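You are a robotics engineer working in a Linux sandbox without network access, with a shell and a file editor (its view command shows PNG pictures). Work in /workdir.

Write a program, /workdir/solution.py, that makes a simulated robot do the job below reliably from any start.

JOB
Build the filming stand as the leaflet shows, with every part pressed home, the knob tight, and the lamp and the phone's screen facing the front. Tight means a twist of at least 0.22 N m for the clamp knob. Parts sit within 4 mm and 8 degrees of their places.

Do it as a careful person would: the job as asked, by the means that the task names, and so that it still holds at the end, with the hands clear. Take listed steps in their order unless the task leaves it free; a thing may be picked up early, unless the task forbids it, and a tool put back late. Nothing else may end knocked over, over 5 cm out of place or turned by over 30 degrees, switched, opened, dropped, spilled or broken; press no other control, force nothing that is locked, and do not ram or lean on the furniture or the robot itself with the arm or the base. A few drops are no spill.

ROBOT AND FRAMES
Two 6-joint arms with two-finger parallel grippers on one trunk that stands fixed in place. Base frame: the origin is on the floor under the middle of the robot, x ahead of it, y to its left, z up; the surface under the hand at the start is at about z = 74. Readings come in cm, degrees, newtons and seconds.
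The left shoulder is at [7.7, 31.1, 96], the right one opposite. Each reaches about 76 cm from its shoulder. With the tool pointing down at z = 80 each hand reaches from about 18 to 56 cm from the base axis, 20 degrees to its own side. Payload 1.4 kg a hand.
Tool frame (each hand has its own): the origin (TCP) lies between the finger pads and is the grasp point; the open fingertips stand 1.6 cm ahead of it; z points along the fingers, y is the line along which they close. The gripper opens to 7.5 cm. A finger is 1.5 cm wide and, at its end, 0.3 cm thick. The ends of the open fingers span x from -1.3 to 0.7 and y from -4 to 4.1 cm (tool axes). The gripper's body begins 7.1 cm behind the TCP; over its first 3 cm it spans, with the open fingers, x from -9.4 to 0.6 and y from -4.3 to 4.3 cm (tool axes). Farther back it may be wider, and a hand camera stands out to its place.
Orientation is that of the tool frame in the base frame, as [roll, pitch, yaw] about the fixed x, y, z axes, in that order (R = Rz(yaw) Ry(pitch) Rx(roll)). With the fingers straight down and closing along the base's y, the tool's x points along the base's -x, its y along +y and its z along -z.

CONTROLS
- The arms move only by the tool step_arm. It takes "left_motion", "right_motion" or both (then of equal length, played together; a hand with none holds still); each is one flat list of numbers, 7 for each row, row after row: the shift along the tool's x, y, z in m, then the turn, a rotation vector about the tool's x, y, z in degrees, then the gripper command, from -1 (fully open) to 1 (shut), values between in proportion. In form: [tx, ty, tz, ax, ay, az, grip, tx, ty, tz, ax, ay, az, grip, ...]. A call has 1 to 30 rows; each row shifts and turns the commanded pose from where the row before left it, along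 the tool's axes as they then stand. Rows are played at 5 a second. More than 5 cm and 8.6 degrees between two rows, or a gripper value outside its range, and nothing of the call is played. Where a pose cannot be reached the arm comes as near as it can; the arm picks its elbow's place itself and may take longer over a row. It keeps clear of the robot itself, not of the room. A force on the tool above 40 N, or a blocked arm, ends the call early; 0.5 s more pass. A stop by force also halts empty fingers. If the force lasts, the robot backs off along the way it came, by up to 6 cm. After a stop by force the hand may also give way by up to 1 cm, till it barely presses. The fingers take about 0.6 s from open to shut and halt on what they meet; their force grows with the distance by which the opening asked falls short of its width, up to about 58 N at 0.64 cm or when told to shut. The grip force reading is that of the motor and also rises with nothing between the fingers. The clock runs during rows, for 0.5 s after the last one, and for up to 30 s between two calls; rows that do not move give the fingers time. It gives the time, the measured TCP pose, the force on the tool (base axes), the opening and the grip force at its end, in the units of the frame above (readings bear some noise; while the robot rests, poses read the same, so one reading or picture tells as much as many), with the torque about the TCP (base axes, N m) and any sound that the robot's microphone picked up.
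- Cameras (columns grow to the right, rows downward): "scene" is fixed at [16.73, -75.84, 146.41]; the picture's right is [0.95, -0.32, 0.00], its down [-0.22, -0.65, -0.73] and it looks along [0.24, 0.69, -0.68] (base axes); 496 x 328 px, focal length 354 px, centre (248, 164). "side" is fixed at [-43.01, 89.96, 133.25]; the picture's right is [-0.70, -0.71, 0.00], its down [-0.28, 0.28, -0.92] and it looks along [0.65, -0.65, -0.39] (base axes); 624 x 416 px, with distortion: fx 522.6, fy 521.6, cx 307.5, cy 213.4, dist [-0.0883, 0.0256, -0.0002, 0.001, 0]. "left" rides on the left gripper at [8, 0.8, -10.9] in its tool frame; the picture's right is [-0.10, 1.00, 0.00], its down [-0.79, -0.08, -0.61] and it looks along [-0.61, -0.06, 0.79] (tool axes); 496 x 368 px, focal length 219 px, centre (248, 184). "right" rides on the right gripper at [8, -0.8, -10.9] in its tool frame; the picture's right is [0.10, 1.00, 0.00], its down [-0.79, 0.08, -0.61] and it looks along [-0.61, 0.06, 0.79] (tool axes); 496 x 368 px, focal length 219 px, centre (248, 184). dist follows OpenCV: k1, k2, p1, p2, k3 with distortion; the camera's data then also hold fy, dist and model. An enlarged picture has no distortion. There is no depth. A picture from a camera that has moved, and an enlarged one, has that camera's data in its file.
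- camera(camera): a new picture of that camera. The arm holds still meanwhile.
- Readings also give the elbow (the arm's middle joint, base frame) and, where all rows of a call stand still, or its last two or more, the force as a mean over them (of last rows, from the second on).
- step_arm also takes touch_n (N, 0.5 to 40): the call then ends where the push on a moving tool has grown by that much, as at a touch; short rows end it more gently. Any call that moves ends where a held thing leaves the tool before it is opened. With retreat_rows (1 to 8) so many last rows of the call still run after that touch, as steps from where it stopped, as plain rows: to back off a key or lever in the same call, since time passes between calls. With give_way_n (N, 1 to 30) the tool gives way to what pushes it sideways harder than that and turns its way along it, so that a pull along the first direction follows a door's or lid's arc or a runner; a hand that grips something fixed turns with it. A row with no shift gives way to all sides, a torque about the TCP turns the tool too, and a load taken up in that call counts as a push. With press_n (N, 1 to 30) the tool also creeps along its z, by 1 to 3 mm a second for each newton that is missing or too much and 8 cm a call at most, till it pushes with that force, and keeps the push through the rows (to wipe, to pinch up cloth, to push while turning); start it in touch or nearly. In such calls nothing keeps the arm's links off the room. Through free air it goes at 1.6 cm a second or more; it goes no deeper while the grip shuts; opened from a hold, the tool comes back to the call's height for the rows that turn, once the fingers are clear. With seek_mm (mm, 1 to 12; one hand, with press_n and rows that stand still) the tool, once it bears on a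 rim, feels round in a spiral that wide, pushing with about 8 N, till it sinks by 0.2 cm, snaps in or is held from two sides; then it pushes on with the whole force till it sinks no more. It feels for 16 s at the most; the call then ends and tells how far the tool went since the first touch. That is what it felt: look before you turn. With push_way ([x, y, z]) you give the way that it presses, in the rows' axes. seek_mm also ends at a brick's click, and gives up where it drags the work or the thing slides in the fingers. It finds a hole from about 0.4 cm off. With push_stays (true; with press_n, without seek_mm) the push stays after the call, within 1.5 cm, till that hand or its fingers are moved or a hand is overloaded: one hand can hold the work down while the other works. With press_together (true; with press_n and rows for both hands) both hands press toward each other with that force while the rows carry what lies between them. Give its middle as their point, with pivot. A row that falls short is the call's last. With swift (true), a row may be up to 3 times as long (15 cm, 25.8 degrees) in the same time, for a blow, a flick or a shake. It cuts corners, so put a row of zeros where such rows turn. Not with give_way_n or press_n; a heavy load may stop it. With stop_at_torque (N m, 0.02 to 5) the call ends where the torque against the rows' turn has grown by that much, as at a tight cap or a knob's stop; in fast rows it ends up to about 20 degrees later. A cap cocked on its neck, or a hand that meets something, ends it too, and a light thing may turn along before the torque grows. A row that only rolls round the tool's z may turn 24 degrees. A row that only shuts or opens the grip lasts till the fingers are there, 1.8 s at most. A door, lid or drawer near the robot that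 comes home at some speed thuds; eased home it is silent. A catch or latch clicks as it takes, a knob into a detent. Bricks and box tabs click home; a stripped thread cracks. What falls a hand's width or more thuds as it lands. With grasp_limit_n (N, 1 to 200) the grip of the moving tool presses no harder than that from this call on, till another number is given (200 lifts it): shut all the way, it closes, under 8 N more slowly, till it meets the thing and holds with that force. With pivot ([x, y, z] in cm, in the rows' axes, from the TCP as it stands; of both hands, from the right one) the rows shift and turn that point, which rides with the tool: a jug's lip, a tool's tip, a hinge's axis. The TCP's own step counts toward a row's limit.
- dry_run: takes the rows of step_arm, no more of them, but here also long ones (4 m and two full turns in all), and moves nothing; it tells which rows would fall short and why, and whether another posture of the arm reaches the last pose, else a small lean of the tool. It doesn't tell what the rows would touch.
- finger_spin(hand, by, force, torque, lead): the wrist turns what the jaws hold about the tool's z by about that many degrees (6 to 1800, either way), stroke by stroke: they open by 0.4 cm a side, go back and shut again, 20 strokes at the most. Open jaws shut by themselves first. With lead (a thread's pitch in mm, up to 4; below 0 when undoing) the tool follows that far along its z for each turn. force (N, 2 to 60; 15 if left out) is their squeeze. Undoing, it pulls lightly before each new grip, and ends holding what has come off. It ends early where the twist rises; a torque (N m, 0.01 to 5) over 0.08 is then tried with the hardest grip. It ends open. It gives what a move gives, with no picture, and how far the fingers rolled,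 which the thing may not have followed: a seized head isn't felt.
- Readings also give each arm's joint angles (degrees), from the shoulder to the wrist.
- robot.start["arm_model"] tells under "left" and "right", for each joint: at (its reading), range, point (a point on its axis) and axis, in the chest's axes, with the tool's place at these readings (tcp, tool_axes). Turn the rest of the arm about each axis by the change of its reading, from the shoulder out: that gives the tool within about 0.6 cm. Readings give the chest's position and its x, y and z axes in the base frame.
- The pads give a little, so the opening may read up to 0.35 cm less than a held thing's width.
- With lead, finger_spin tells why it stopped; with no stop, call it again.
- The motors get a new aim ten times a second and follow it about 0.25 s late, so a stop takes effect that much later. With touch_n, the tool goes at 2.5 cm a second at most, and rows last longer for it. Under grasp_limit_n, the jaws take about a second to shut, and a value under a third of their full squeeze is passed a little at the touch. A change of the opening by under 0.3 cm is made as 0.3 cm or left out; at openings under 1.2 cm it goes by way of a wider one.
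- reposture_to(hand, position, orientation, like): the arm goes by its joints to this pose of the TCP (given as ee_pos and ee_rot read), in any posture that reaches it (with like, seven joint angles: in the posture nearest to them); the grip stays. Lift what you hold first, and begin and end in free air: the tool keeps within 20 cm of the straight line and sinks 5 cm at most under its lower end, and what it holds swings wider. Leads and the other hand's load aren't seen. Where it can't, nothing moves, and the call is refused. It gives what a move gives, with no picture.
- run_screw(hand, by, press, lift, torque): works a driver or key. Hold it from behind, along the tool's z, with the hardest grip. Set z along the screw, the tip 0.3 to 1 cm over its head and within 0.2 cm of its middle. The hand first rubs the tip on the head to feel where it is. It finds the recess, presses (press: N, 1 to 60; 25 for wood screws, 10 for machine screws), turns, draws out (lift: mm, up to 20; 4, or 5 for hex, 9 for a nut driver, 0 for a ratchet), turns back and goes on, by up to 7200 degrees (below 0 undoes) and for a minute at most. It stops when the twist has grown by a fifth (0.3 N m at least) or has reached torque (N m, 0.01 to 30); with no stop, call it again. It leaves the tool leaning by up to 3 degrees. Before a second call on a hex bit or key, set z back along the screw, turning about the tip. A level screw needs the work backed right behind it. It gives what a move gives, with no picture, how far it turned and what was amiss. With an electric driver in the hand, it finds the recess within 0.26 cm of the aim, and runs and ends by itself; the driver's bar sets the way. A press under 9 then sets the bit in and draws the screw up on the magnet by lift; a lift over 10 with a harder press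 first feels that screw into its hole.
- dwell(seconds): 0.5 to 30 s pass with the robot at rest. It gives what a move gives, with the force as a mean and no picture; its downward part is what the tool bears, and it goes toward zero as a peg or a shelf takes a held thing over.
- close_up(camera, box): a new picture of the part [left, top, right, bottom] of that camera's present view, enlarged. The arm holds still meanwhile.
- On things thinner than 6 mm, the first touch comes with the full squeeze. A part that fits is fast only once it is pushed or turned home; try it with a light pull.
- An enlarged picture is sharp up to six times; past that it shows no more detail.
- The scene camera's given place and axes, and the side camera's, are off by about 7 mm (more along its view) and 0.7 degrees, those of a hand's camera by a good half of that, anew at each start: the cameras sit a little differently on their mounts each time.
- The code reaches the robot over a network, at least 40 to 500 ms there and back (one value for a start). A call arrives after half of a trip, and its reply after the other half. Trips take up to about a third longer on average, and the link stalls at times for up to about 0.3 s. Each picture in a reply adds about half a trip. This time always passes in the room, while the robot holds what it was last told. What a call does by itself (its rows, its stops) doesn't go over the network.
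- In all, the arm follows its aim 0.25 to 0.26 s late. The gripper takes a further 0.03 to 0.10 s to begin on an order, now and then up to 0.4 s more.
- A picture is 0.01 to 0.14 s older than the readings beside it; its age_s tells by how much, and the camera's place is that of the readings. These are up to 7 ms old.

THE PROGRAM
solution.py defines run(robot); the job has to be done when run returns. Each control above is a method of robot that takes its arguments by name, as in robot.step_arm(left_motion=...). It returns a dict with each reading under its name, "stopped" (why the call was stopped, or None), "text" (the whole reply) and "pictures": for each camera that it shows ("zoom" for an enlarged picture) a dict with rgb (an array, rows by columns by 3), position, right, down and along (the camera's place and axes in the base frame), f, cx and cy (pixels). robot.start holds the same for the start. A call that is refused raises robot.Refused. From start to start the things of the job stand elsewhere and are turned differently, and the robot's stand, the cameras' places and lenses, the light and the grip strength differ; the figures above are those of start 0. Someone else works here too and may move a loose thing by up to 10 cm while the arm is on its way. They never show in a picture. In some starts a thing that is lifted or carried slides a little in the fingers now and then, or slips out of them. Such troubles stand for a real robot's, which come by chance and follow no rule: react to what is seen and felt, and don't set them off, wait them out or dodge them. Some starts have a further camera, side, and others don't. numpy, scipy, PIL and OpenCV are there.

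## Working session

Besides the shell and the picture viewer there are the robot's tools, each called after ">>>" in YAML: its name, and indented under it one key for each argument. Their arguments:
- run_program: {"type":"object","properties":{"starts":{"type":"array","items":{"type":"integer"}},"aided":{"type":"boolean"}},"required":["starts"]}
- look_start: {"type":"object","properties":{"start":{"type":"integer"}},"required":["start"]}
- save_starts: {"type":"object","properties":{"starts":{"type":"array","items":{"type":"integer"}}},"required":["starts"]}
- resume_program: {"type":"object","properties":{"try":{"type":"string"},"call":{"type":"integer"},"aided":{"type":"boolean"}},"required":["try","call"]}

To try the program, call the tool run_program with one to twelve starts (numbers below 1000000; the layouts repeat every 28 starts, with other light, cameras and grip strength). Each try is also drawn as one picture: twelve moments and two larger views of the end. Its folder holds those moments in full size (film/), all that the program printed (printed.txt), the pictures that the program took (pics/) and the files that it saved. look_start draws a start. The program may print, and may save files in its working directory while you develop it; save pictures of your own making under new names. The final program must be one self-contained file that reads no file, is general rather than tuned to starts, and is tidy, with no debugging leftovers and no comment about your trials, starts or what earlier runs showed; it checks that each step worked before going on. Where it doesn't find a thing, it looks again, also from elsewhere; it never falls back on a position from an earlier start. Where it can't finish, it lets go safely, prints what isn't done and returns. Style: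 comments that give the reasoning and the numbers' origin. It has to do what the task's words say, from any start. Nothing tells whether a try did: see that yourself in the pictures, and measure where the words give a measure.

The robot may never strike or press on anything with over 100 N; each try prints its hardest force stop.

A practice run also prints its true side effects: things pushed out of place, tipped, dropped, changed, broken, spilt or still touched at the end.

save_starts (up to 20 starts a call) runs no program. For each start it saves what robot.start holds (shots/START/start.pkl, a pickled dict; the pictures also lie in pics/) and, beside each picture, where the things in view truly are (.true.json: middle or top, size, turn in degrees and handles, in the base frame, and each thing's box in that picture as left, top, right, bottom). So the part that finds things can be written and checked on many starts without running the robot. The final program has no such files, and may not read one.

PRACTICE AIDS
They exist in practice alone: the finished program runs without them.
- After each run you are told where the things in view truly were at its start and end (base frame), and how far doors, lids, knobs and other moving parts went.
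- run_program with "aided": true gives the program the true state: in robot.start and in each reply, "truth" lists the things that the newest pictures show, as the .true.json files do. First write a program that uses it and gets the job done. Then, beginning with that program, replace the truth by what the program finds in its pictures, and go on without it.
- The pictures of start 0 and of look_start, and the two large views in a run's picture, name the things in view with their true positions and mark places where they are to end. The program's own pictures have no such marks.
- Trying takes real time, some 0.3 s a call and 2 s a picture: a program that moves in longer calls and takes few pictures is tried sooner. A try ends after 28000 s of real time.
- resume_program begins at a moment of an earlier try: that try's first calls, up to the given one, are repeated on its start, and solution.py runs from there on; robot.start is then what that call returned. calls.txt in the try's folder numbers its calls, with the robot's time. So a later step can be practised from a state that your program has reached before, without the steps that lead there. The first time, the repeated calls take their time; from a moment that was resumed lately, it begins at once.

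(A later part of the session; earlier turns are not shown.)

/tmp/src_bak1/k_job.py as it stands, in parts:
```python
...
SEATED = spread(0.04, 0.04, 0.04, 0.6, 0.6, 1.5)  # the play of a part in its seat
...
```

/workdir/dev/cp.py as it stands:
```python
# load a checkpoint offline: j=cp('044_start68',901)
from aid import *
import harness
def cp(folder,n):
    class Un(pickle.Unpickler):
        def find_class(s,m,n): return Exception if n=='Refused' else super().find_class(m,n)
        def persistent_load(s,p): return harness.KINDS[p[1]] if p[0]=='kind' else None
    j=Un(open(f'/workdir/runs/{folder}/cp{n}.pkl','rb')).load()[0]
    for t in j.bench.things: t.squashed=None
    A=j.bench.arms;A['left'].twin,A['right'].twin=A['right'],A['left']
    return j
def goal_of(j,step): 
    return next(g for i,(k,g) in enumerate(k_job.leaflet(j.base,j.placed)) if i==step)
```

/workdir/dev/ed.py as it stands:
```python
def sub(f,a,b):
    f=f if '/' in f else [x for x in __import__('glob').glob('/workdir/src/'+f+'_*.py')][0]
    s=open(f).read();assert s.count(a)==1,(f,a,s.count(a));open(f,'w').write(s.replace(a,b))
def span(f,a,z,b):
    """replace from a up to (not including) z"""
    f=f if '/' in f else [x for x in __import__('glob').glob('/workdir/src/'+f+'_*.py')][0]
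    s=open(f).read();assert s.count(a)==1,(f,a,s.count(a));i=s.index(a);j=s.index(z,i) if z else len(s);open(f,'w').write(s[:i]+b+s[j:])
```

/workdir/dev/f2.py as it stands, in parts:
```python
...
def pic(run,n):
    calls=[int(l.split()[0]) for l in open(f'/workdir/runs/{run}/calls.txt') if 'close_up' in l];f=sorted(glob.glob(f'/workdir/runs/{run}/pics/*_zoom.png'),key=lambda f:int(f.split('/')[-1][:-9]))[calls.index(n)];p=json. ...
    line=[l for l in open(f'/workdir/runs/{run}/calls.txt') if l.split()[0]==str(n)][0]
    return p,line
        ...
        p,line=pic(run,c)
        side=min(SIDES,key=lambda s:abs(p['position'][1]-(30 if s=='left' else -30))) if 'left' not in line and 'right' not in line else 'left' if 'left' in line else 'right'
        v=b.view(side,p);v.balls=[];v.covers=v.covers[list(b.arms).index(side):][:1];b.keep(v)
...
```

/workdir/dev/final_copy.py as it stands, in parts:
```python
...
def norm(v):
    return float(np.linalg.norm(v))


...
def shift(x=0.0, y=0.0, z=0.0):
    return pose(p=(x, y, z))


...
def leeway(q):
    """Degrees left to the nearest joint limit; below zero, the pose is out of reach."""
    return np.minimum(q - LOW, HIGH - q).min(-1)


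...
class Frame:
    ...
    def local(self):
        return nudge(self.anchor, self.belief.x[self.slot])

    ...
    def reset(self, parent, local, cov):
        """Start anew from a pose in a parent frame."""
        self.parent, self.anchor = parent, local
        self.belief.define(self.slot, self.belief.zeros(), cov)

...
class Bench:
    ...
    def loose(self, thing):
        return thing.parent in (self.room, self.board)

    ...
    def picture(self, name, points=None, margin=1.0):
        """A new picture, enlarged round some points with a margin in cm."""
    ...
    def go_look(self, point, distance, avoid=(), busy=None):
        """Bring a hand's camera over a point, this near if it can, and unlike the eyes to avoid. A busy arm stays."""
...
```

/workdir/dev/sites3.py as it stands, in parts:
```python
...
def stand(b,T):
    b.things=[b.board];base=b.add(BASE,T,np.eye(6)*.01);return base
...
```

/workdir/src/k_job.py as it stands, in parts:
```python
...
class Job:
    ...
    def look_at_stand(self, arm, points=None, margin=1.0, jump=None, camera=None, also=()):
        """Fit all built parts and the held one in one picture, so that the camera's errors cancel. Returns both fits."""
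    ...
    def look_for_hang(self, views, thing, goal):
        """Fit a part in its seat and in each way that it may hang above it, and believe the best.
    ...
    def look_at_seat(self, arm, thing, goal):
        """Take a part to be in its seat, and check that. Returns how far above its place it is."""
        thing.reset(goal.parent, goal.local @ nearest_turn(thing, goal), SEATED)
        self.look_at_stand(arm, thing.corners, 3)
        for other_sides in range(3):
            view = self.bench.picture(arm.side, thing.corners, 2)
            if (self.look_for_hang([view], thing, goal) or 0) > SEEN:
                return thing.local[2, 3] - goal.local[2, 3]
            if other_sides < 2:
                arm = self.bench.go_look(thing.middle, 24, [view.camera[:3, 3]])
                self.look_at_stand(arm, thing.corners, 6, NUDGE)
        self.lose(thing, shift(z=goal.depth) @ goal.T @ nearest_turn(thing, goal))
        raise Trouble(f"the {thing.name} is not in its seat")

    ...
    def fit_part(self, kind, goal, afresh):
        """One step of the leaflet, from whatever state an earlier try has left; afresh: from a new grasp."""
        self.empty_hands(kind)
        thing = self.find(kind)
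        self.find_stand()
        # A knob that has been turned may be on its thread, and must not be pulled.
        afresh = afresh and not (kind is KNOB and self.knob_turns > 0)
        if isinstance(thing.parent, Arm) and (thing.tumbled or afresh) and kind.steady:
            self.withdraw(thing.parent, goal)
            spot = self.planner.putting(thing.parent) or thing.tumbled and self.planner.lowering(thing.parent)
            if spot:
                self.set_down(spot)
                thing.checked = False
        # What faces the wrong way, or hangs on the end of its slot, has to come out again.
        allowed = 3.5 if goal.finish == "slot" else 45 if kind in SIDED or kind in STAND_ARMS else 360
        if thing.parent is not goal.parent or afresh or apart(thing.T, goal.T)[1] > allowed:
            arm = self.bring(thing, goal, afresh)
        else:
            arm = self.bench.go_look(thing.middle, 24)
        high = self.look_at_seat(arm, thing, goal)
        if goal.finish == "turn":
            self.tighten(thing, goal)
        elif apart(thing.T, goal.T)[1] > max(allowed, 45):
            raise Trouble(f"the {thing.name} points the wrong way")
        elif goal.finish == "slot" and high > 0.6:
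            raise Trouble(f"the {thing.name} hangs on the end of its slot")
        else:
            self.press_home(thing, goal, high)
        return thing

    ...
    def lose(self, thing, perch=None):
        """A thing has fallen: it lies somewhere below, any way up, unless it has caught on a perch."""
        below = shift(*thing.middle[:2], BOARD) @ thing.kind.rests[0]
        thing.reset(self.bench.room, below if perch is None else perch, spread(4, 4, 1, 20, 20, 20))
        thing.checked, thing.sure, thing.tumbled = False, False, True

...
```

>>> run_program:
  starts: [228,229,230,231,232,233]

```text
start 228: the program ran to its end; ended at 2014 s after 1137 calls; force stops 0; side effects: none; picture: runs/063_start228/film.png
truly, at the start (base frame, cm): stand base middle [46.5, 10.4, 76.3], turned 5.0 degrees; spacer sleeve middle [36.9, 25.5, 75.5], turned 119.0 degrees; short stand arm middle [45.6, 35.9, 75.6], turned -103.0 degrees; spacer sleeve middle [47.3, 24.0, 75.5], turned -116.0 degrees; long stand arm middle [63.6, 39.7, 75.6], turned -56.0 degrees; spacer sleeve middle [64.0, 20.6, 75.5], turned 169.0 degrees; medium stand arm middle [53.2, 36.6, 75.6], turned -174.0 degrees; phone middle [59.4, -9.5, 78.6], turned 180.0 degrees; shutter remote middle [41.0, -33.9, 75.4], turned -40.0 degrees; square column middle [57.9, -18.2, 82.4], turned -3.0 degrees; clamp knob middle [42.4, -10.4, 75.6], turned 0.0 degrees; microphone middle [65.2, -19.1, 75.7], turned 160.0 degrees; foam windscreen middle [35.9, -25.4, 76.1], turned -141.0 degrees; video lamp middle [66.4, -39.9, 75.1], turned 2.0 degrees; phone cradle middle [59.4, -13.3, 77.1], turned 0.0 degrees; work board middle [53.5, 6.5, 74.3], turned -90.0 degrees
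truly, at the end (base frame, cm): stand base middle [42.0, 18.7, 76.3], turned -89.0 degrees; spacer sleeve middle [44.6, 18.7, 79.3], turned -179.0 degrees; short stand arm middle [44.5, 22.2, 81.2], turned -89.0 degrees; spacer sleeve middle [44.5, 18.7, 86.9], turned -89.0 degrees; long stand arm middle [44.6, 13.2, 85.0], turned -89.0 degrees; spacer sleeve middle [44.5, 18.7, 83.1], turned -179.0 degrees; medium stand arm middle [40.8, 18.7, 88.8], turned -90.0 degrees; phone middle [36.6, 18.6, 93.8], turned -90.0 degrees; shutter remote middle [38.9, 11.9, 76.7], turned -89.0 degrees; square column middle [44.5, 18.7, 83.6], turned 91.0 degrees; clamp knob middle [44.5, 18.7, 90.8], turned 46.0 degrees; foam windscreen middle [44.4, 26.2, 86.1], turned 31.0 degrees; video lamp middle [44.7, 7.2, 88.0], turned -89.0 degrees; phone cradle middle [36.6, 18.7, 90.1], turned 89.0 degrees
Trying again: the sleeve did not come up freely.
Trying again: the fingers did not close on the lamp as planned.
The stand is built and checked.

start 229: the program ran to its end; ended at 2959 s after 1424 calls; force stops 0; side effects: none; picture: runs/063_start229/film.png
truly, at the start (base frame, cm): stand base middle [59.0, 1.7, 76.3], turned 95.0 degrees; spacer sleeve middle [31.7, 23.8, 75.5], turned 140.0 degrees; short stand arm middle [30.9, 13.9, 75.6], turned 101.0 degrees; spacer sleeve middle [43.8, 34.7, 75.5], turned -55.0 degrees; long stand arm middle [42.2, 4.0, 75.6], turned -88.0 degrees; spacer sleeve middle [30.7, 33.7, 75.5], turned -143.0 degrees; medium stand arm middle [49.8, 25.5, 75.6], turned -61.0 degrees; phone middle [52.0, -15.0, 78.6], turned 180.0 degrees; shutter remote middle [36.6, -9.5, 75.4], turned -121.0 degrees; square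 column middle [39.5, -42.8, 75.6], turned 93.0 degrees; clamp knob middle [35.0, -16.0, 75.6], turned 0.0 degrees; microphone middle [31.0, -35.6, 75.7], turned -102.0 degrees; foam windscreen middle [37.7, -31.1, 76.1], turned 163.0 degrees; video lamp middle [51.0, -35.0, 78.7], turned -90.0 degrees; phone cradle middle [58.4, -42.6, 75.0], turned 178.0 degrees; phone block middle [52.0, -17.0, 75.7], turned -90.0 degrees
truly, at the end (base frame, cm): stand base middle [31.8, 11.6, 76.3], turned -78.0 degrees; spacer sleeve middle [34.2, 12.1, 79.3], turned 102.0 degrees; short stand arm middle [33.5, 15.5, 81.2], turned -78.0 degrees; spacer sleeve middle [34.2, 12.2, 86.9], turned -77.0 degrees; long stand arm middle [35.4, 6.8, 85.0], turned -77.0 degrees; spacer sleeve middle [34.2, 12.1, 83.1], turned -168.0 degrees; medium stand arm middle [30.5, 11.5, 88.8], turned -79.0 degrees; phone middle [26.6, 10.7, 93.8], turned -77.0 degrees; shutter remote middle [29.9, 4.4, 76.7], turned -78.0 degrees; square column middle [34.2, 12.1, 83.6], turned -78.0 degrees; clamp knob middle [34.2, 12.1, 90.8], turned 156.0 degrees; microphone middle [32.6, 19.5, 83.9], turned -78.0 degrees; foam windscreen middle [37.3, -31.0, 76.1], turned 89.0 degrees; video lamp middle [36.7, 0.9, 88.0], turned -78.0 degrees; phone cradle middle [26.3, 10.7, 90.1], turned 103.0 degrees
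Trying again: the phone is not in its seat.
Trying again: the phone is nowhere to be seen.
Trying again: the phone is nowhere to be seen.
Trying again: the phone is nowhere to be seen.
Trying again: the phone is nowhere to be seen.
Trying again: the phone is nowhere to be seen.
Trying again: the phone is nowhere to be seen.
Trying again: the phone is nowhere to be seen.
Trying again: the phone is nowhere to be seen.
Giving up: nine tries have failed. Not done: phone, windscreen

start 230: the program ran to its end; ended at 1890 s after 1063 calls; force stops 0; side effects: none; picture: runs/063_start230/film.png
truly, at the start (base frame, cm): stand base middle [57.1, 3.6, 76.3], turned -13.0 degrees; spacer sleeve middle [52.2, 21.5, 75.5], turned 87.0 degrees; short stand arm middle [62.6, 22.3, 75.6], turned 5.0 degrees; spacer sleeve middle [34.6, 42.6, 75.5], turned -110.0 degrees; long stand arm middle [49.7, 37.0, 75.6], turned -36.0 degrees; spacer sleeve middle [50.8, 47.7, 75.5], turned 152.0 degrees; medium stand arm middle [38.2, 3.5, 75.6], turned -164.0 degrees; phone middle [56.6, -8.7, 78.6], turned -179.0 degrees; shutter remote middle [34.7, -37.0, 74.8], turned -105.0 degrees; square column middle [44.4, -16.7, 75.9], turned 2.0 degrees; clamp knob middle [43.1, -9.7, 75.6], turned -164.0 degrees; microphone middle [38.3, -21.9, 75.7], turned -58.0 degrees; foam windscreen middle [36.1, -26.3, 76.1], turned 78.0 degrees; video lamp middle [60.3, -34.8, 75.6], turned -21.0 degrees; phone cradle middle [56.6, -12.5, 77.1], turned 1.0 degrees; phone block middle [56.6, -10.7, 75.7], turned -89.0 degrees
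truly, at the end (base frame, cm): stand base middle [38.5, 14.5, 76.3], turned -90.0 degrees; spacer sleeve middle [41.1, 14.5, 79.3], turned 90.0 degrees; short stand arm middle [41.0, 18.0, 81.2], turned -90.0 degrees; spacer sleeve middle [41.1, 14.5, 83.1], turned -91.0 degrees; long stand arm middle [41.0, 9.0, 85.0], turned -90.0 degrees; spacer sleeve middle [41.0, 14.5, 86.9], turned 179.0 degrees; medium stand arm middle [37.3, 14.6, 88.8], turned -91.0 degrees; phone middle [33.1, 14.6, 93.8], turned -91.0 degrees; shutter remote middle [35.2, 7.6, 76.7], turned 90.0 degrees; square column middle [41.0, 14.5, 83.6], turned 180.0 degrees; clamp knob middle [41.0, 14.5, 90.8], turned 43.0 degrees; microphone middle [41.1, 22.0, 83.9], turned 90.0 degrees; foam windscreen middle [41.1, 22.0, 86.1], turned -31.0 degrees; video lamp middle [41.0, 3.0, 88.0], turned -90.0 degrees; phone cradle middle [33.0, 14.7, 90.1], turned 89.0 degrees
Trying again: the medium arm is not where it was.
The stand is built and checked.

start 231: the program ran to its end; ended at 1747 s after 991 calls; force stops 0; side effects: none; picture: runs/063_start231/film.png
truly, at the start (base frame, cm): stand base middle [35.5, 3.3, 76.3], turned -88.0 degrees; spacer sleeve middle [31.8, 41.6, 75.5], turned 15.0 degrees; short stand arm middle [54.9, 30.7, 75.4], turned 179.0 degrees; spacer sleeve middle [22.4, 3.0, 75.5], turned 106.0 degrees; long stand arm middle [42.9, 26.0, 75.6], turned -119.0 degrees; spacer sleeve middle [20.2, 40.6, 75.5], turned 51.0 degrees; medium stand arm middle [23.7, 12.1, 75.6], turned 14.0 degrees; phone middle [42.0, -12.5, 78.6], turned -178.0 degrees; shutter remote middle [20.1, -30.5, 75.4], turned -45.0 degrees; square column middle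 [50.2, -3.6, 75.9], turned -73.0 degrees; clamp knob middle [28.9, -13.2, 75.6], turned -134.0 degrees; microphone middle [50.1, -36.4, 75.7], turned 175.0 degrees; foam windscreen middle [32.8, -47.6, 75.5], turned 96.0 degrees; video lamp middle [43.9, -40.4, 75.4], turned 179.0 degrees; phone cradle middle [19.7, -8.8, 75.5], turned 79.0 degrees; phone block middle [42.1, -14.5, 75.7], turned -88.0 degrees
truly, at the end (base frame, cm): stand base middle [36.2, 11.9, 76.3], turned -89.0 degrees; spacer sleeve middle [38.7, 11.9, 83.1], turned 1.0 degrees; short stand arm middle [38.6, 15.4, 81.2], turned -89.0 degrees; spacer sleeve middle [38.6, 12.0, 79.3], turned -88.0 degrees; long stand arm middle [38.8, 6.4, 85.0], turned -89.0 degrees; spacer sleeve middle [38.7, 12.0, 86.9], turned -179.0 degrees; medium stand arm middle [34.9, 12.0, 88.8], turned -90.0 degrees; phone middle [30.7, 11.9, 93.8], turned -88.0 degrees; shutter remote middle [32.8, 5.0, 76.7], turned -89.0 degrees; square column middle [38.7, 12.0, 83.6], turned -89.0 degrees; clamp knob middle [38.7, 12.0, 90.8], turned -97.0 degrees; microphone middle [38.5, 19.4, 83.9], turned 2.0 degrees; foam windscreen middle [38.5, 19.4, 86.1], turned -157.0 degrees; video lamp middle [38.9, 0.4, 88.0], turned -89.0 degrees; phone cradle middle [30.7, 11.9, 90.1], turned 92.0 degrees
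Leaving out a view: no place to look from.
Leaving out a view: no place to look from.
The stand is built and checked.

start 232: the program ran to its end; ended at 2050 s after 1114 calls; force stops 0; side effects: none; picture: runs/063_start232/film.png
truly, at the start (base frame, cm): stand base middle [44.6, 5.6, 76.3], turned -91.0 degrees; spacer sleeve middle [40.6, 39.4, 75.5], turned -56.0 degrees; short stand arm middle [61.5, 29.2, 75.6], turned 88.0 degrees; spacer sleeve middle [31.3, 4.0, 75.5], turned -174.0 degrees; long stand arm middle [54.1, 38.6, 75.6], turned 96.0 degrees; spacer sleeve middle [35.2, 25.6, 75.5], turned 66.0 degrees; medium stand arm middle [56.0, 9.4, 75.6], turned -7.0 degrees; phone middle [50.4, -10.5, 78.6], turned 179.0 degrees; shutter remote middle [34.1, -33.2, 75.4], turned -113.0 degrees; square column middle [26.8, -29.9, 75.9], turned 99.0 degrees; clamp knob middle [31.5, -7.6, 75.6], turned 118.0 degrees; microphone middle [63.4, -2.7, 75.2], turned 42.0 degrees; foam windscreen middle [66.0, -24.7, 75.5], turned 75.0 degrees; video lamp middle [49.2, -30.5, 78.7], turned -91.0 degrees; phone cradle middle [50.4, -14.3, 77.1], turned -1.0 degrees; parts block middle [49.2, -27.5, 75.7], turned -91.0 degrees
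truly, at the end (base frame, cm): stand base middle [33.9, 10.6, 76.3], turned -90.0 degrees; spacer sleeve middle [36.4, 10.7, 86.9], turned -179.0 degrees; short stand arm middle [36.4, 14.1, 81.2], turned -89.0 degrees; spacer sleeve middle [36.4, 10.6, 83.1], turned -180.0 degrees; long stand arm middle [36.4, 5.1, 85.0], turned -89.0 degrees; spacer sleeve middle [36.4, 10.7, 79.3], turned 91.0 degrees; medium stand arm middle [32.6, 10.7, 88.8], turned -90.0 degrees; phone middle [28.4, 10.6, 93.8], turned -90.0 degrees; shutter remote middle [30.5, 3.7, 76.7], turned -89.0 degrees; square column middle [36.4, 10.7, 83.6], turned -89.0 degrees; clamp knob middle [36.4, 10.6, 90.8], turned -33.0 degrees; microphone middle [36.3, 18.1, 83.9], turned 2.0 degrees; foam windscreen middle [36.3, 18.1, 86.1], turned 153.0 degrees; video lamp middle [36.5, -0.9, 88.0], turned -89.0 degrees; phone cradle middle [28.4, 10.7, 90.1], turned 90.0 degrees
Trying again: the fingers did not close on the column as planned.
Trying again: the right arm was stopped on its way.
Trying again: the long arm is not where it was.
Trying again: the microphone slipped out of the hand.
Trying again: the fingers did not close on the microphone as planned.
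Trying again: the fingers did not close on the microphone as planned.
Trying again: the hand does not get to the windscreen.
The stand is built and checked.

start 233: the program ran to its end; ended at 2005 s after 1021 calls; force stops 0; side effects: none; picture: runs/063_start233/film.png
truly, at the start (base frame, cm): stand base middle [47.2, 1.1, 76.3], turned 21.0 degrees; spacer sleeve middle [36.0, 42.6, 75.5], turned 150.0 degrees; short stand arm middle [63.8, 8.6, 75.6], turned 84.0 degrees; spacer sleeve middle [37.5, 32.3, 75.5], turned 175.0 degrees; long stand arm middle [45.6, 22.4, 75.6], turned 145.0 degrees; spacer sleeve middle [66.5, 34.3, 75.5], turned -83.0 degrees; medium stand arm middle [49.6, 35.3, 75.6], turned 172.0 degrees; phone middle [56.8, -15.0, 78.6], turned 179.0 degrees; shutter remote middle [37.9, -27.1, 75.4], turned -18.0 degrees; square column middle [51.4, -42.4, 75.6], turned -33.0 degrees; clamp knob middle [39.8, -15.8, 75.6], turned -1.0 degrees; microphone middle [64.0, -1.1, 75.7], turned 139.0 degrees; foam windscreen middle [47.8, -45.0, 75.5], turned -40.0 degrees; video lamp middle [55.6, -35.0, 78.7], turned -91.0 degrees; phone cradle middle [69.0, -18.0, 75.3], turned 92.0 degrees; phone block middle [56.8, -17.0, 75.7], turned -91.0 degrees
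truly, at the end (base frame, cm): stand base middle [39.3, 15.4, 76.3], turned -92.0 degrees; spacer sleeve middle [41.8, 15.3, 83.1], turned -92.0 degrees; short stand arm middle [41.9, 18.8, 81.2], turned -92.0 degrees; spacer sleeve middle [41.8, 15.3, 79.3], turned 179.0 degrees; long stand arm middle [41.6, 9.8, 85.0], turned -91.0 degrees; spacer sleeve middle [41.8, 15.3, 86.9], turned -92.0 degrees; medium stand arm middle [38.1, 15.5, 88.8], turned -92.0 degrees; phone middle [33.8, 15.6, 93.8], turned -91.0 degrees; shutter remote middle [35.6, 8.6, 76.7], turned -92.0 degrees; square column middle [41.8, 15.3, 83.6], turned 179.0 degrees; clamp knob middle [41.8, 15.3, 90.8], turned 38.0 degrees; microphone middle [42.0, 22.8, 83.9], turned 89.0 degrees; foam windscreen middle [42.0, 22.8, 86.1], turned 61.0 degrees; video lamp middle [41.5, 3.8, 88.0], turned -91.0 degrees; phone cradle middle [33.8, 15.6, 90.1], turned 90.0 degrees
Trying again: the hand does not get to the column.
Trying again: no way to take the cradle.
Trying again: the fingers did not close on the cradle as planned.
Trying again: the cradle is held otherwise than was planned for.
Trying again: the cradle is held otherwise than was planned for.
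Trying again: no free way for the left arm.
The stand is built and checked.
```

```bash
cd /workdir
awk '/STEP phone/{f=1} f' runs/063_start229/log.txt | grep -v "settle\|^    \| base sup\|remote sup\|column sup\|sleeve sup\|arm sup\|knob sup\|microphone sup\|lamp sup" | head -75 | sed 's/  */ /g' | cut -c1-170
```

```text
[844 t=1608 cpu=210] STEP phone 
 o235 [847] phone block sup 0.76 n 184 d [-0.01 0.02 -0.01 0. 0.03 0.09] 
 adopt phone block 0.26 clear [ 52.5 -17.5 75.8] tilt 0 1 views
 o236 [848] parts block sup 0.64 n 104 d [-0. -0. 0.15 -0.11 -0.05 -0.05] 
 o237 [850] phone block sup 0.75 n 251 d [-0. -0.06 -0.14 0.07 0. 0.04] 
 o238 [852] phone block sup 0.71 n 283 d [-0. 0.03 0.08 -0.42 -0.08 0.08] 
 faced [ 52.48 -15.54 78.71] 180
[852 t=1629 cpu=211] GRASP phone right cost 2.0 slant 25 at [ 52.5 -15.5 78.7] grip [0.3 0. 6.03]
 o239 [854] phone block sup 0.67 n 134 d [-0.15 0.02 -0.08 -0.08 0.44 0.05] 
 width 0.83 want 0.9 off [ 0.03 0.02 0. -0.83 -0.56 -0.72]
 o240 [866] phone sup 0.69 n 150 d [-0.21 0.02 0.25 0.8 0.96 0.09] 
 in hand [ 0.09 0.01 -0.05 -0.75 0.69 0.2 ]
 direct 1.1
 o241 [868] phone sup 0.52 n 157 d [-0.04 0.37 0.19 2.43 -0.19 -0.27] 
[868 t=1654 cpu=211] FIT right cost 0.0 slant 32 short 0.0
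 o242 [869] cradle sup 0.40 n 42 d [ 0.05 0. -0.01 -0.01 0.22 0.22] 
 o242 [869] phone sup 0.51 n 239 d [-0.04 0.31 0.2 2.33 -0.03 0.02] 
 o243 [872] cradle sup 0.47 n 172 d [ 0.06 -0.01 0.02 -0.01 0.09 0.01] 
 o243 [872] phone sup 0.50 n 157 d [-0.04 0.36 0.21 2.43 0.27 -0.42] 
 across>
 o244 [874] cradle sup 0.70 n 246 d [-0. 0. -0.03 -0.01 0.12 -0.18] 
 rethink phone left [0. 0. 0. 0. 0. 0.] pad [-0.04 -0.03 5.35]
 o244 [874] phone sup 0.84 n 247 d [ 0.01 -0.05 0.07 -0.64 -0.33 -0.58] 
 <across off [-0.04 0.13 2.63 -0.7 -0.46 -0.46]
 o245 [878] cradle sup 0.74 n 220 d [ 0.05 0.23 -0.13 0.15 0.07 -0. ] 
 o245 [878] phone sup 0.72 n 220 d [ 0.15 0.27 -0.28 0.21 -0.29 0.04] 
 o246 [879] cradle sup 0.00 n 0 d [0. 0. 0. 0. 0. 0.] 
 o246 [879] phone sup 0.00 n 0 d [0. 0. 0. 0. 0. 0.] 
 o247 [880] cradle sup 0.77 n 108 d [-0. -0.1 0.11 -0.01 -0.06 0.43] 
 o247 [880] phone sup 0.68 n 292 d [-0.02 0.22 -0.33 0.26 -0.32 0.11] 
 tap[881] aim [0. 0.] hover [-0.02 0.03] land [0.01 0.02] h -0.83 rot [-0.5 -0.2 0.1]
 [883 t=1678 cpu=215] sink off [ 0.06 0.1 0.21 0.52 -0.3 0.11] h 0.21
 across>
 o248 [886] cradle sup 0.71 n 153 d [ 0.01 -0.08 -0.01 0.19 0.03 -0.25] 
 o248 [886] phone sup 0.78 n 104 d [ 0.23 -0.79 -0.09 0.09 -0.24 -0.9 ] 
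 <across off [ 0.2 0.04 0.23 0.53 -0.43 -0.24]
 o249 [889] cradle sup 0.72 n 154 d [ 0.02 -0.08 -0.01 0.08 0.09 -0.12] 
 o250 [894] cradle sup 0.40 n 142 d [ 0.01 0.02 0.04 -0.03 0.17 -0.14] 
 o251 [899] cradle sup 0.32 n 151 d [-0.03 -0.01 0.02 0.02 -0.12 0.05] 
[900 t=1724 cpu=218] SAYS Trying again: the phone is not in its seat.
CHECKPOINT 903 phone
[903 t=1729 cpu=218] STEP phone 
 o252 [905] phone sup 0.68 n 158 d [ 0.87 0.22 -3.83 -0.77 -11.36 -0.09] 
 adopt phone 0.25 [29.3 12.7 92.1] tilt 15 1 views
 o253 [908] phone sup 0.32 n 245 d [-0.7 0.17 1.51 3.26 1.05 0.67] 
 notfound phone 0.10
[908 t=1743 cpu=220] SEEK phone
 adopt phone 0.17 [21.8 -3.6 74.4] tilt 91 2 views
 o254 [914] phone sup 0.23 n 335 d [ 0.53 0.11 0.17 0.3 -0.3 0.13] 
 notfound phone 0.04
 o255 [916] phone sup 0.16 n 366 d [-0.17 0.03 0.03 -0.6 0.43 0. ] 
 notfound phone 0.06
 notfound phone 0.10
 adopt phone 0.13 [ 67.6 -61.2 77.8] tilt 74 14 views
 o256 [971] phone sup 0.27 n 286 d [ 0.09 0.04 0.36 -0.77 -0.3 -0.48] 
 notfound phone 0.06
 o257 [974] phone sup 0.07 n 412 d [ 0.01 -0.02 0.22 -0.33 -0.33 0.05] 
 notfound phone 0.02
[974 t=1904 cpu=232] SAYS Trying again: the phone is nowhere to be seen.
CHECKPOINT 975 phone
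[975 t=1907 cpu=232] STEP phone afresh
 o258 [977] phone sup 0.07 n 411 d [-0.06 -0.2 0.29 -0.06 -0.03 -0.07] 
 notfound phone 0.05
 o259 [980] phone sup 0.27 n 286 d [ 0.18 0.12 -0.04 -1.28 -0.26 -0.21] 
 notfound phone 0.03
[980 t=1917 cpu=234] SEEK phone
 notfound phone 0.06
 notfound phone 0.08
 notfound phone 0.11
[1033 t=2026 cpu=242] SAYS Trying again: the phone is nowhere to be seen.
CHECKPOINT 1034 phone
[1034 t=2031 cpu=242] STEP phone 
 o260 [1037] phone sup 0.27 n 286 d [ 0.21 0.13 -0.13 -0.96 0.25 -0.2 ] 
 notfound phone 0.05
 o261 [1040] phone sup 0.07 n 411 d [ 0.04 0.05 0.09 -0.01 0.18 0.36] 
```

View /workdir/runs/063_start229/film.png

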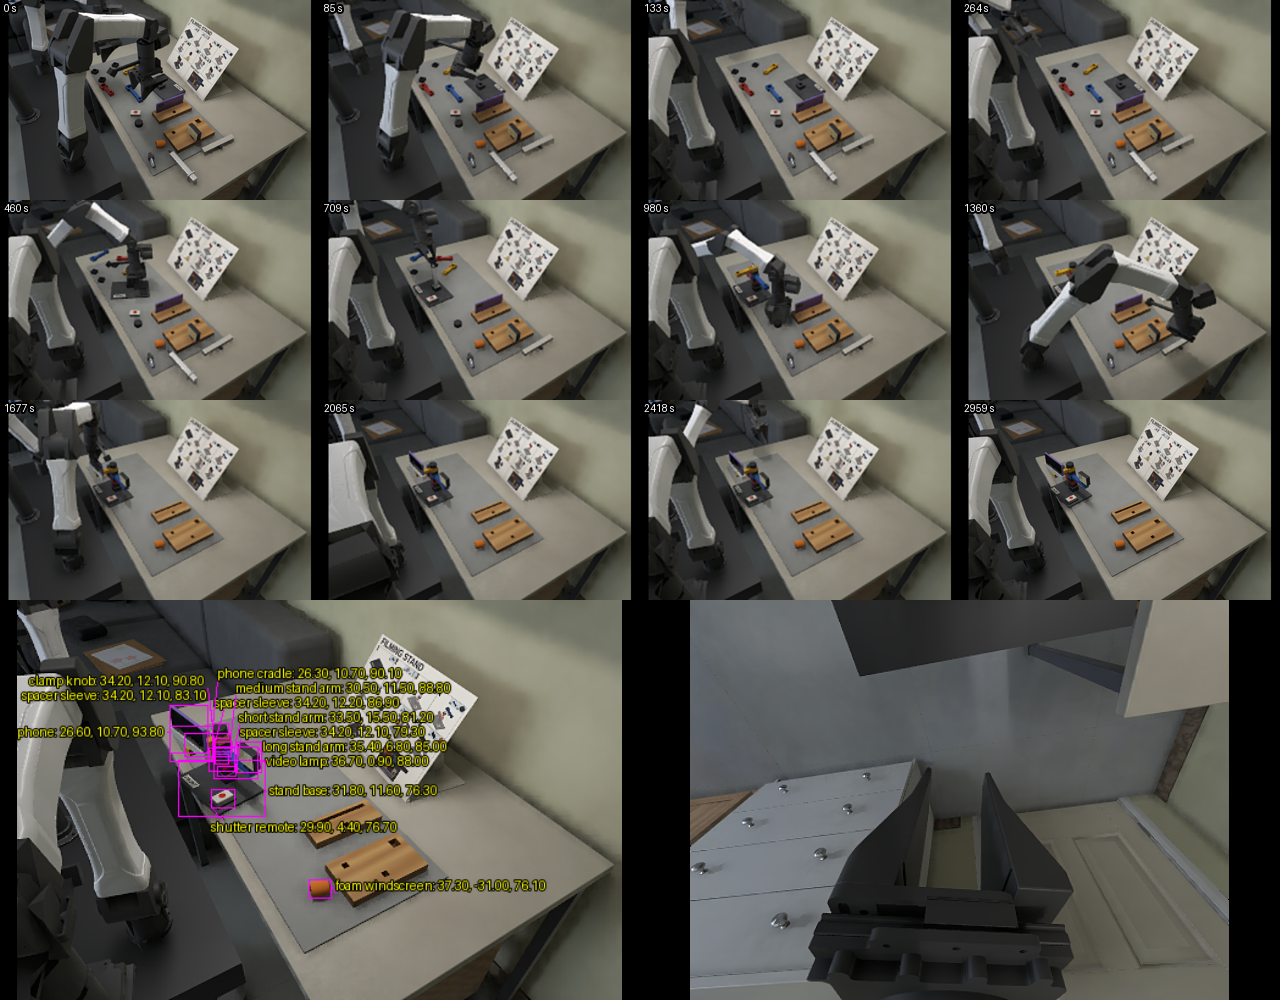

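```bash
cd /workdir; awk '$1>=886 && $1<=908' runs/063_start229/calls.txt | cut -c1-140; cat > dev/g4.py <<'E'
from f2 import *
run='063_start229'
out=[]
for c in (886,889,890,894,895,899,900,905,908):
    try: p,line=pic(run,c)
    except ValueError: continue
    print(c,np.round(p['position'],1),round(p['f']))
    im=cv2.resize(p['rgb'],(496,368));cv2.putText(im,str(c),(5,20),0,.7,(255,255,0),2);out.append(im)
while len(out)%3: out.append(0*out[0])
cv2.imwrite('v/a.png',np.vstack([np.hstack(out[i:i+3]) for i in range(0,len(out),3)])[...,::-1])
E
./py dev/g4.py
```

```text
886 1685.9 s close_up
887 1687.8 s step_arm
888 1689.4 s step_arm
889 1689.5 s close_up
890 1690.4 s close_up
891 1697.2 s step_arm
892 1700.0 s step_arm
893 1704.8 s step_arm
894 1705.0 s close_up
895 1706.0 s close_up
896 1712.8 s step_arm
897 1717.2 s step_arm
898 1723.9 s step_arm
899 1724.0 s close_up
900 1725.1 s close_up
901 1726.3 s dwell
902 1727.2 s step_arm
903 1728.8 s step_arm
904 1730.1 s step_arm
905 1730.2 s close_up
906 1737.7 s step_arm
907 1742.8 s step_arm
908 1742.9 s close_up
886 [18.5 36.3 97.7] 539
889 [18.5 36.3 97.7] 495
890 [18.5 36.3 97.7] 573
894 [ 28.8  17.7 116.2] 360
895 [ 28.8  17.7 116.2] 516
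899 [ 25.4   1.3 116.2] 274
900 [ 25.4   1.3 116.2] 403
905 [ 25.1   0.6 119.1] 351
908 [ 25.6  17.8 115.7] 324
```

View /workdir/v/a.png

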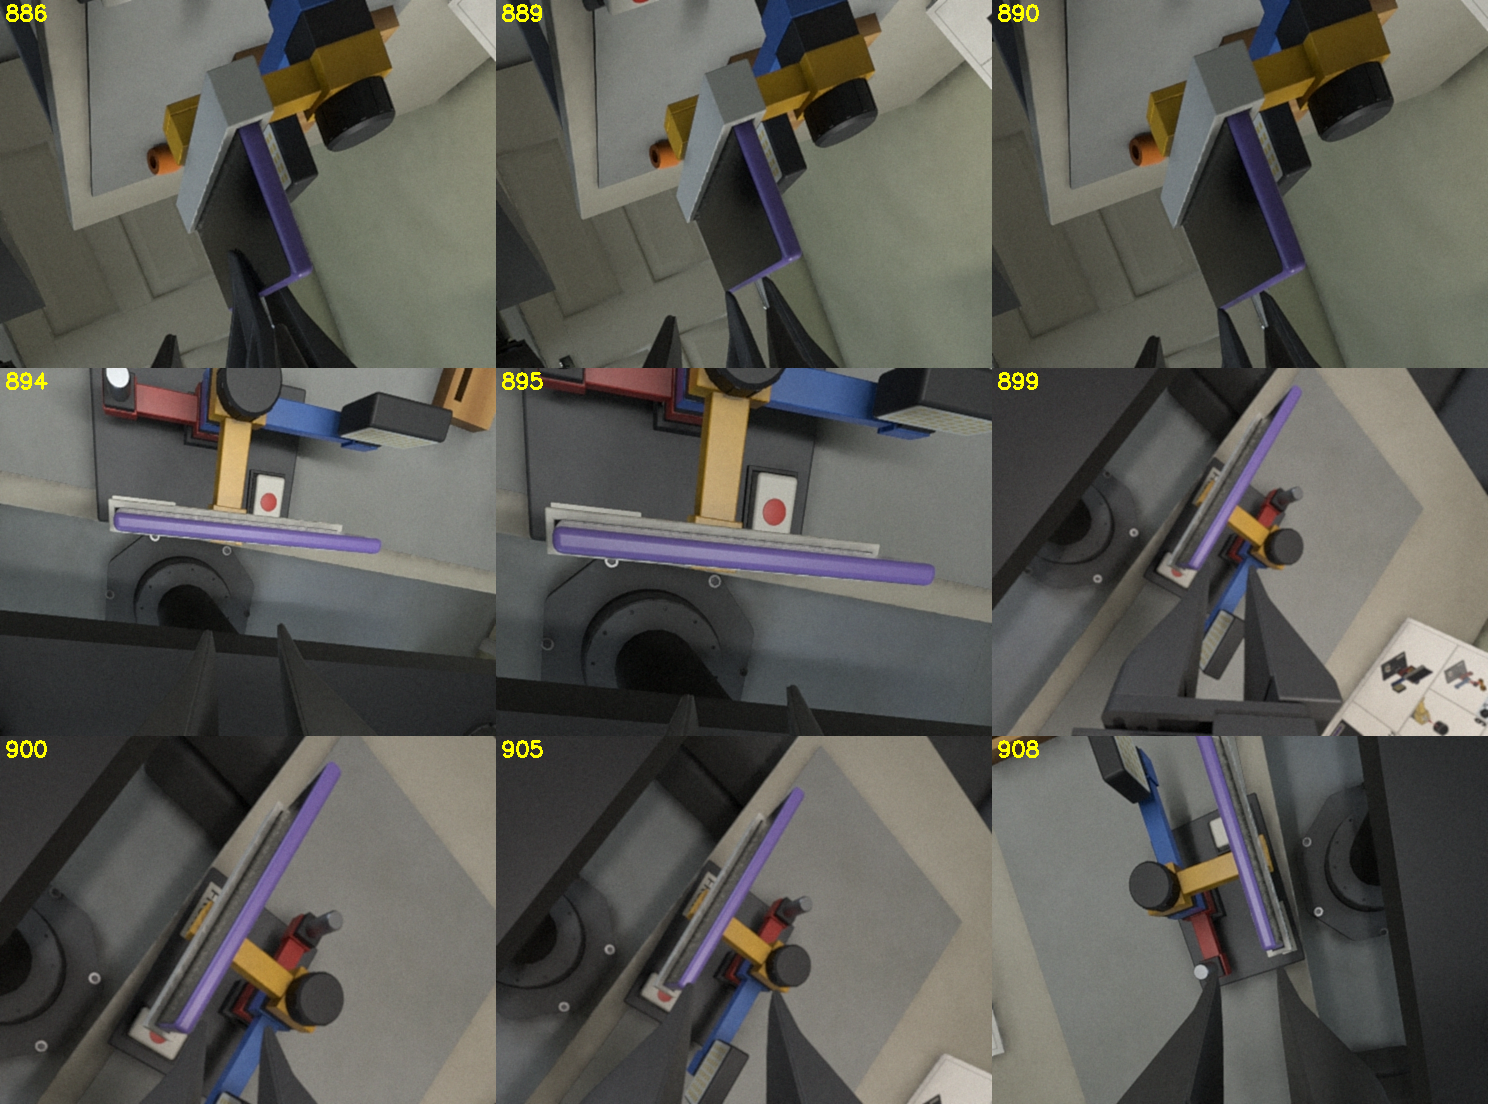

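```bash
cd /workdir; grep -n "def viewpoints" -A40 src/g_*.py; grep -n "go_look\|edge_on" src/*.py | cut -c1-190; for s in 228 230 231 232 233; do echo == $s; awk '/STEP phone/{f=1} /STEP windscreen/{f=0} f' runs/063_start$s/log.txt | awk '/sink off/{f=1} f' | grep "phone sup\|high\|cradle sup" | sed 's/  */ /g' | cut -c1-60 | tr '\n' ';'; echo; done
```

```text
265:    def viewpoints(self, point, distance, avoid, busy=None):
266-        """Arms and tool poses from which a hand's camera has a clear sight of a point, the best first."""
267-        options, hiders = [], self.hiders() + [(TRUNK, np.eye(4))]
268-        for arm in [busy.twin] if busy else self.arms.values():
269-            # The fingers fill the lower half of the picture, so the point goes into the upper half.
270-            sight = apply(arm.eye.local, distance * unit(Z - 0.38 * Y))
271-            tools = shift(*point) @ turn(Z, heading(point - foot(arm.side))) @ ATTITUDES @ shift(*-sight)
272-            Q, rays = arm.joints(tools, True), unit(apply(tools, arm.eye.local[None, :3, 3])[:, 0] - point)
273-            cost = 10 * (1 - rays[:, 2]) + 5 / np.maximum(leeway(Q), 1) + np.abs(Q - arm.q).max(1) / 100
274-            for eye in avoid:
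275-                cost += 6 * np.clip((rays @ unit(eye - point) - 0.85) / 0.15, 0, 1)
276-            good = np.flatnonzero(leeway(Q) > 3)
277-            options += [(cost[i], arm, tools[i], rays[i]) for i in good[self.clearance(arm, Q[good], bool(busy)) > 2]]
278-        if busy:
279-            hiders.append((hand_outline(round(busy.width, 1), True), busy.T))
280-        for _, arm, T, ray in sorted(options, key=lambda option: option[0]):
281-            line = point + np.outer(np.arange(5, distance - 5), ray)
282-            if self.gaps(line[None], np.zeros(len(line)), hiders)[0] > 0.7:
283-                yield arm, T
284-
285-    def go_look(self, point, distance, avoid=(), busy=None):
286-        """Bring a hand's camera over a point, this near if it can, and unlike the eyes to avoid. A busy arm stays."""
287-        for further in (0, 6, 12, 18):
288-            for arm, T in itertools.islice(self.viewpoints(point, distance + further, avoid, busy), 0, 9, 8):
289-                if not busy:
290-                    self.park(arm.twin)
291-                try:
292-                    self.go(arm, T)
293-                    return arm
294-                except NoWay:
295-                    continue
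296-        raise Trouble("no place to look from")
src/g_bench.py:109:        if self.edge_on(view, thing):
src/g_bench.py:132:    def edge_on(self, view, thing):
src/g_bench.py:285:    def go_look(self, point, distance, avoid=(), busy=None):
src/j_scout.py:32:                arm = bench.go_look(point, 38, avoid)
src/j_scout.py:168:            arm = bench.go_look(thing.middle, 21 + kind.shape.reach / 2, [view.camera[:3, 3] for view in views])
src/j_scout.py:198:            arm = bench.go_look(phone.middle, 26, [phone.middle + Z] + [view.camera[:3, 3] for view in views])
src/k_job.py:66:        telling = view.name in SIDES and not bench.edge_on(view, load)
src/k_job.py:80:                arm = self.bench.go_look(apply(self.base.T, (*SOCKET, 6)), 32, eyes)
src/k_job.py:308:            self.bench.go_look(middle, 22, middle + np.array([eye, eye * (-1, -1, 1), Z]), arm)
src/k_job.py:455:        views = [view for view in views if not bench.edge_on(view, thing)]
src/k_job.py:482:                arm = self.bench.go_look(thing.middle, 24, [view.camera[:3, 3]])
src/k_job.py:538:            arm = self.bench.go_look(thing.middle, 24)
src/k_job.py:600:            arm = bench.go_look(middle, 32, [middle + Z] + [view.camera[:3, 3] for view in views])
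== 228
 o262 [1040] cradle sup 0.83 n 229 d [-0.07 0.01 0.04 -0.23 ; o262 [1040] microphone sup 0.00 n 0 d [0. 0. 0. 0. 0. 0.] ; o262 [1040] phone sup 0.77 n 104 d [-0.24 0.03 0.26 -0.03 0; o263 [1043] cradle sup 0.79 n 240 d [-0.06 0.02 0.06 -0.26 ; o263 [1043] microphone sup 0.00 n 0 d [0. 0. 0. 0. 0. 0.] ; o264 [1044] phone sup 0.79 n 134 d [-0.07 -0.02 0.13 -0.61 ; [1044 t=1832 cpu=199] left high 0.05 ;
== 230
 o229 [941] cradle sup 0.75 n 258 d [-0.07 0.07 0.04 -0.16 -; o229 [941] microphone sup 0.64 n 48 d [ 0. 0.03 -0.01 0.29 ; o229 [941] phone sup 0.80 n 120 d [-0.11 0.02 0.06 0.03 0.0; o230 [944] cradle sup 0.74 n 258 d [-0.07 0.05 0.03 -0.18 -; o230 [944] microphone sup 0.68 n 47 d [-0.02 0.02 -0. 0.15 ; o231 [945] phone sup 0.82 n 140 d [-0.04 0.05 0.1 -0.46 0.6; [945 t=1690 cpu=180] left high 0.04 ;
== 231
 o233 [900] cradle sup 0.76 n 242 d [-0. 0.02 0.02 -0.03 0.0; o233 [900] microphone sup 0.70 n 73 d [-0.03 0.01 0.06 0.18; o233 [900] phone sup 0.79 n 141 d [-0.08 0.07 -0.01 0.08 -0; o234 [903] cradle sup 0.77 n 161 d [-0.01 0.03 0.03 -0.09 0; o234 [903] microphone sup 0.69 n 73 d [-0.02 0.02 0.04 0.06; o235 [904] phone sup 0.82 n 164 d [ 0. 0.02 0.1 -0.29 0.15 ; [904 t=1576 cpu=182] left high 0.05 ;
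== 232
 o236 [984] cradle sup 0.66 n 228 d [ 0.07 -0.01 0. -0.57 0.; o236 [984] microphone sup 0.00 n 0 d [0. 0. 0. 0. 0. 0.] ; o236 [984] phone sup 0.79 n 184 d [ 0.26 -0.46 -0.26 -1.49 ; o237 [987] cradle sup 0.65 n 164 d [ 0.04 0.03 0.02 -0.5 0.; o237 [987] microphone sup 0.00 n 0 d [0. 0. 0. 0. 0. 0.] ; o238 [988] phone sup 0.73 n 232 d [ 0.04 -0.01 0.14 -1.19 0; [988 t=1815 cpu=206] left high 0.09 ;
== 233
 o235 [921] cradle sup 0.69 n 174 d [-0.07 -0.01 -0.03 -0.04; o235 [921] microphone sup 0.73 n 52 d [-0.05 0.02 -0.01 0.2; o235 [921] phone sup 0.73 n 127 d [-0.14 0.21 -0.02 -0.09 0; o236 [924] cradle sup 0.65 n 257 d [-0.05 -0.01 -0.02 -0.02; o236 [924] microphone sup 0.74 n 52 d [-0. 0.01 -0.02 0.19 ; o237 [925] phone sup 0.77 n 150 d [ 0.02 -0.04 0.03 -0.14 0; [925 t=1813 cpu=204] left high 0.03 ;
```

```bash
cd /workdir; cat > dev/e_.py <<'E'
from ed import *
sub('g','''            good = np.flatnonzero(leeway(Q) > 3)
            options += [(cost[i], arm, tools[i], rays[i])''','''            # A look at the phone should show one of its faces.
            for phone in self.all(PHONE):
                if not busy and norm(phone.middle - point) < 2:
                    cost += 12 * np.clip((0.45 - np.abs(rays @ phone.T[:3, 1])) / 0.15, 0, 1)
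            good = np.flatnonzero(leeway(Q) > 3)
            options += [(cost[i], arm, tools[i], rays[i])''')
span('k','''        for other_sides in range(3):''','''        self.lose(thing, shift(z=goal.depth)''','''        eyes, doubted = [], False
        while True:
            view = self.bench.picture(arm.side, thing.corners, 2)
            support = self.look_for_hang([view], thing, goal)
            eyes, doubted = eyes + [view.camera[:3, 3]], doubted or support is not None
            # If it is hidden from all sides, it is left to the last look over the whole stand.
            if (support or 0) > SEEN or len(eyes) == 3 and not doubted:
                thing.checked, thing.tumbled = True, False
                return thing.local[2, 3] - goal.local[2, 3]
            if len(eyes) == 3:
                break
            arm = self.bench.go_look(thing.middle, 24, eyes)
            self.look_at_stand(arm, thing.corners, 6, NUDGE)
''')
sub('k','''        # What faces the wrong way, or hangs''','''        elif afresh and thing.tumbled and self.bench.loose(thing):
            # What has been sought in vain may be in its seat after all.
            thing.reset(goal.parent, goal.local, SEATED)
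            afresh = False
        # What faces the wrong way, or hangs''')
E
./py dev/e_.py; grep -n "def look_at_seat" -A22 src/k_job.py; grep -n "def fit_part" -A36 src/k_job.py; cat dev/ed.py
```

```text
473:    def look_at_seat(self, arm, thing, goal):
474-        """Take a part to be in its seat, and check that. Returns how far above its place it is."""
475-        thing.reset(goal.parent, goal.local @ nearest_turn(thing, goal), SEATED)
476-        self.look_at_stand(arm, thing.corners, 3)
477-        eyes, doubted = [], False
478-        while True:
479-            view = self.bench.picture(arm.side, thing.corners, 2)
480-            support = self.look_for_hang([view], thing, goal)
481-            eyes, doubted = eyes + [view.camera[:3, 3]], doubted or support is not None
482-            # If it is hidden from all sides, it is left to the last look over the whole stand.
483-            if (support or 0) > SEEN or len(eyes) == 3 and not doubted:
484-                thing.checked, thing.tumbled = True, False
485-                return thing.local[2, 3] - goal.local[2, 3]
486-            if len(eyes) == 3:
487-                break
488-            arm = self.bench.go_look(thing.middle, 24, eyes)
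489-            self.look_at_stand(arm, thing.corners, 6, NUDGE)
490-        self.lose(thing, shift(z=goal.depth) @ goal.T @ nearest_turn(thing, goal))
491-        raise Trouble(f"the {thing.name} is not in its seat")
492-
493-    def bring(self, thing, goal, afresh):
494-        """Put a part into its seat and let go. Returns the arm that has the better sight of it."""
495-        plan = self.fetch(thing, goal, afresh)
526:    def fit_part(self, kind, goal, afresh):
527-        """One step of the leaflet, from whatever state an earlier try has left; afresh: from a new grasp."""
528-        self.empty_hands(kind)
529-        thing = self.find(kind)
530-        self.find_stand()
531-        # A knob that has been turned may be on its thread, and must not be pulled.
532-        afresh = afresh and not (kind is KNOB and self.knob_turns > 0)
533-        if isinstance(thing.parent, Arm) and (thing.tumbled or afresh) and kind.steady:
534-            self.withdraw(thing.parent, goal)
535-            spot = self.planner.putting(thing.parent) or thing.tumbled and self.planner.lowering(thing.parent)
536-            if spot:
537-                self.set_down(spot)
538-                thing.checked = False
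539-        elif afresh and thing.tumbled and self.bench.loose(thing):
540-            # What has been sought in vain may be in its seat after all.
541-            thing.reset(goal.parent, goal.local, SEATED)
542-            afresh = False
543-        # What faces the wrong way, or hangs on the end of its slot, has to come out again.
544-        allowed = 3.5 if goal.finish == "slot" else 45 if kind in SIDED or kind in STAND_ARMS else 360
545-        if thing.parent is not goal.parent or afresh or apart(thing.T, goal.T)[1] > allowed:
546-            arm = self.bring(thing, goal, afresh)
547-        else:
548-            arm = self.bench.go_look(thing.middle, 24)
549-        high = self.look_at_seat(arm, thing, goal)
550-        if goal.finish == "turn":
551-            self.tighten(thing, goal)
552-        elif apart(thing.T, goal.T)[1] > max(allowed, 45):
553-            raise Trouble(f"the {thing.name} points the wrong way")
554-        elif goal.finish == "slot" and high > 0.6:
555-            raise Trouble(f"the {thing.name} hangs on the end of its slot")
556-        else:
557-            self.press_home(thing, goal, high)
558-        return thing
559-
560-    # ---- mishaps, and the whole
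561-
562-    def lose(self, thing, perch=None):
def sub(f,a,b):
    f=f if '/' in f else [x for x in __import__('glob').glob('/workdir/src/'+f+'_*.py')][0]
    s=open(f).read();assert s.count(a)==1,(f,a,s.count(a));open(f,'w').write(s.replace(a,b))
def span(f,a,z,b):
    """replace from a up to (not including) z"""
    f=f if '/' in f else [x for x in __import__('glob').glob('/workdir/src/'+f+'_*.py')][0]
    s=open(f).read();assert s.count(a)==1,(f,a,s.count(a));i=s.index(a);j=s.index(z,i) if z else len(s);open(f,'w').write(s[:i]+b+s[j:])
```

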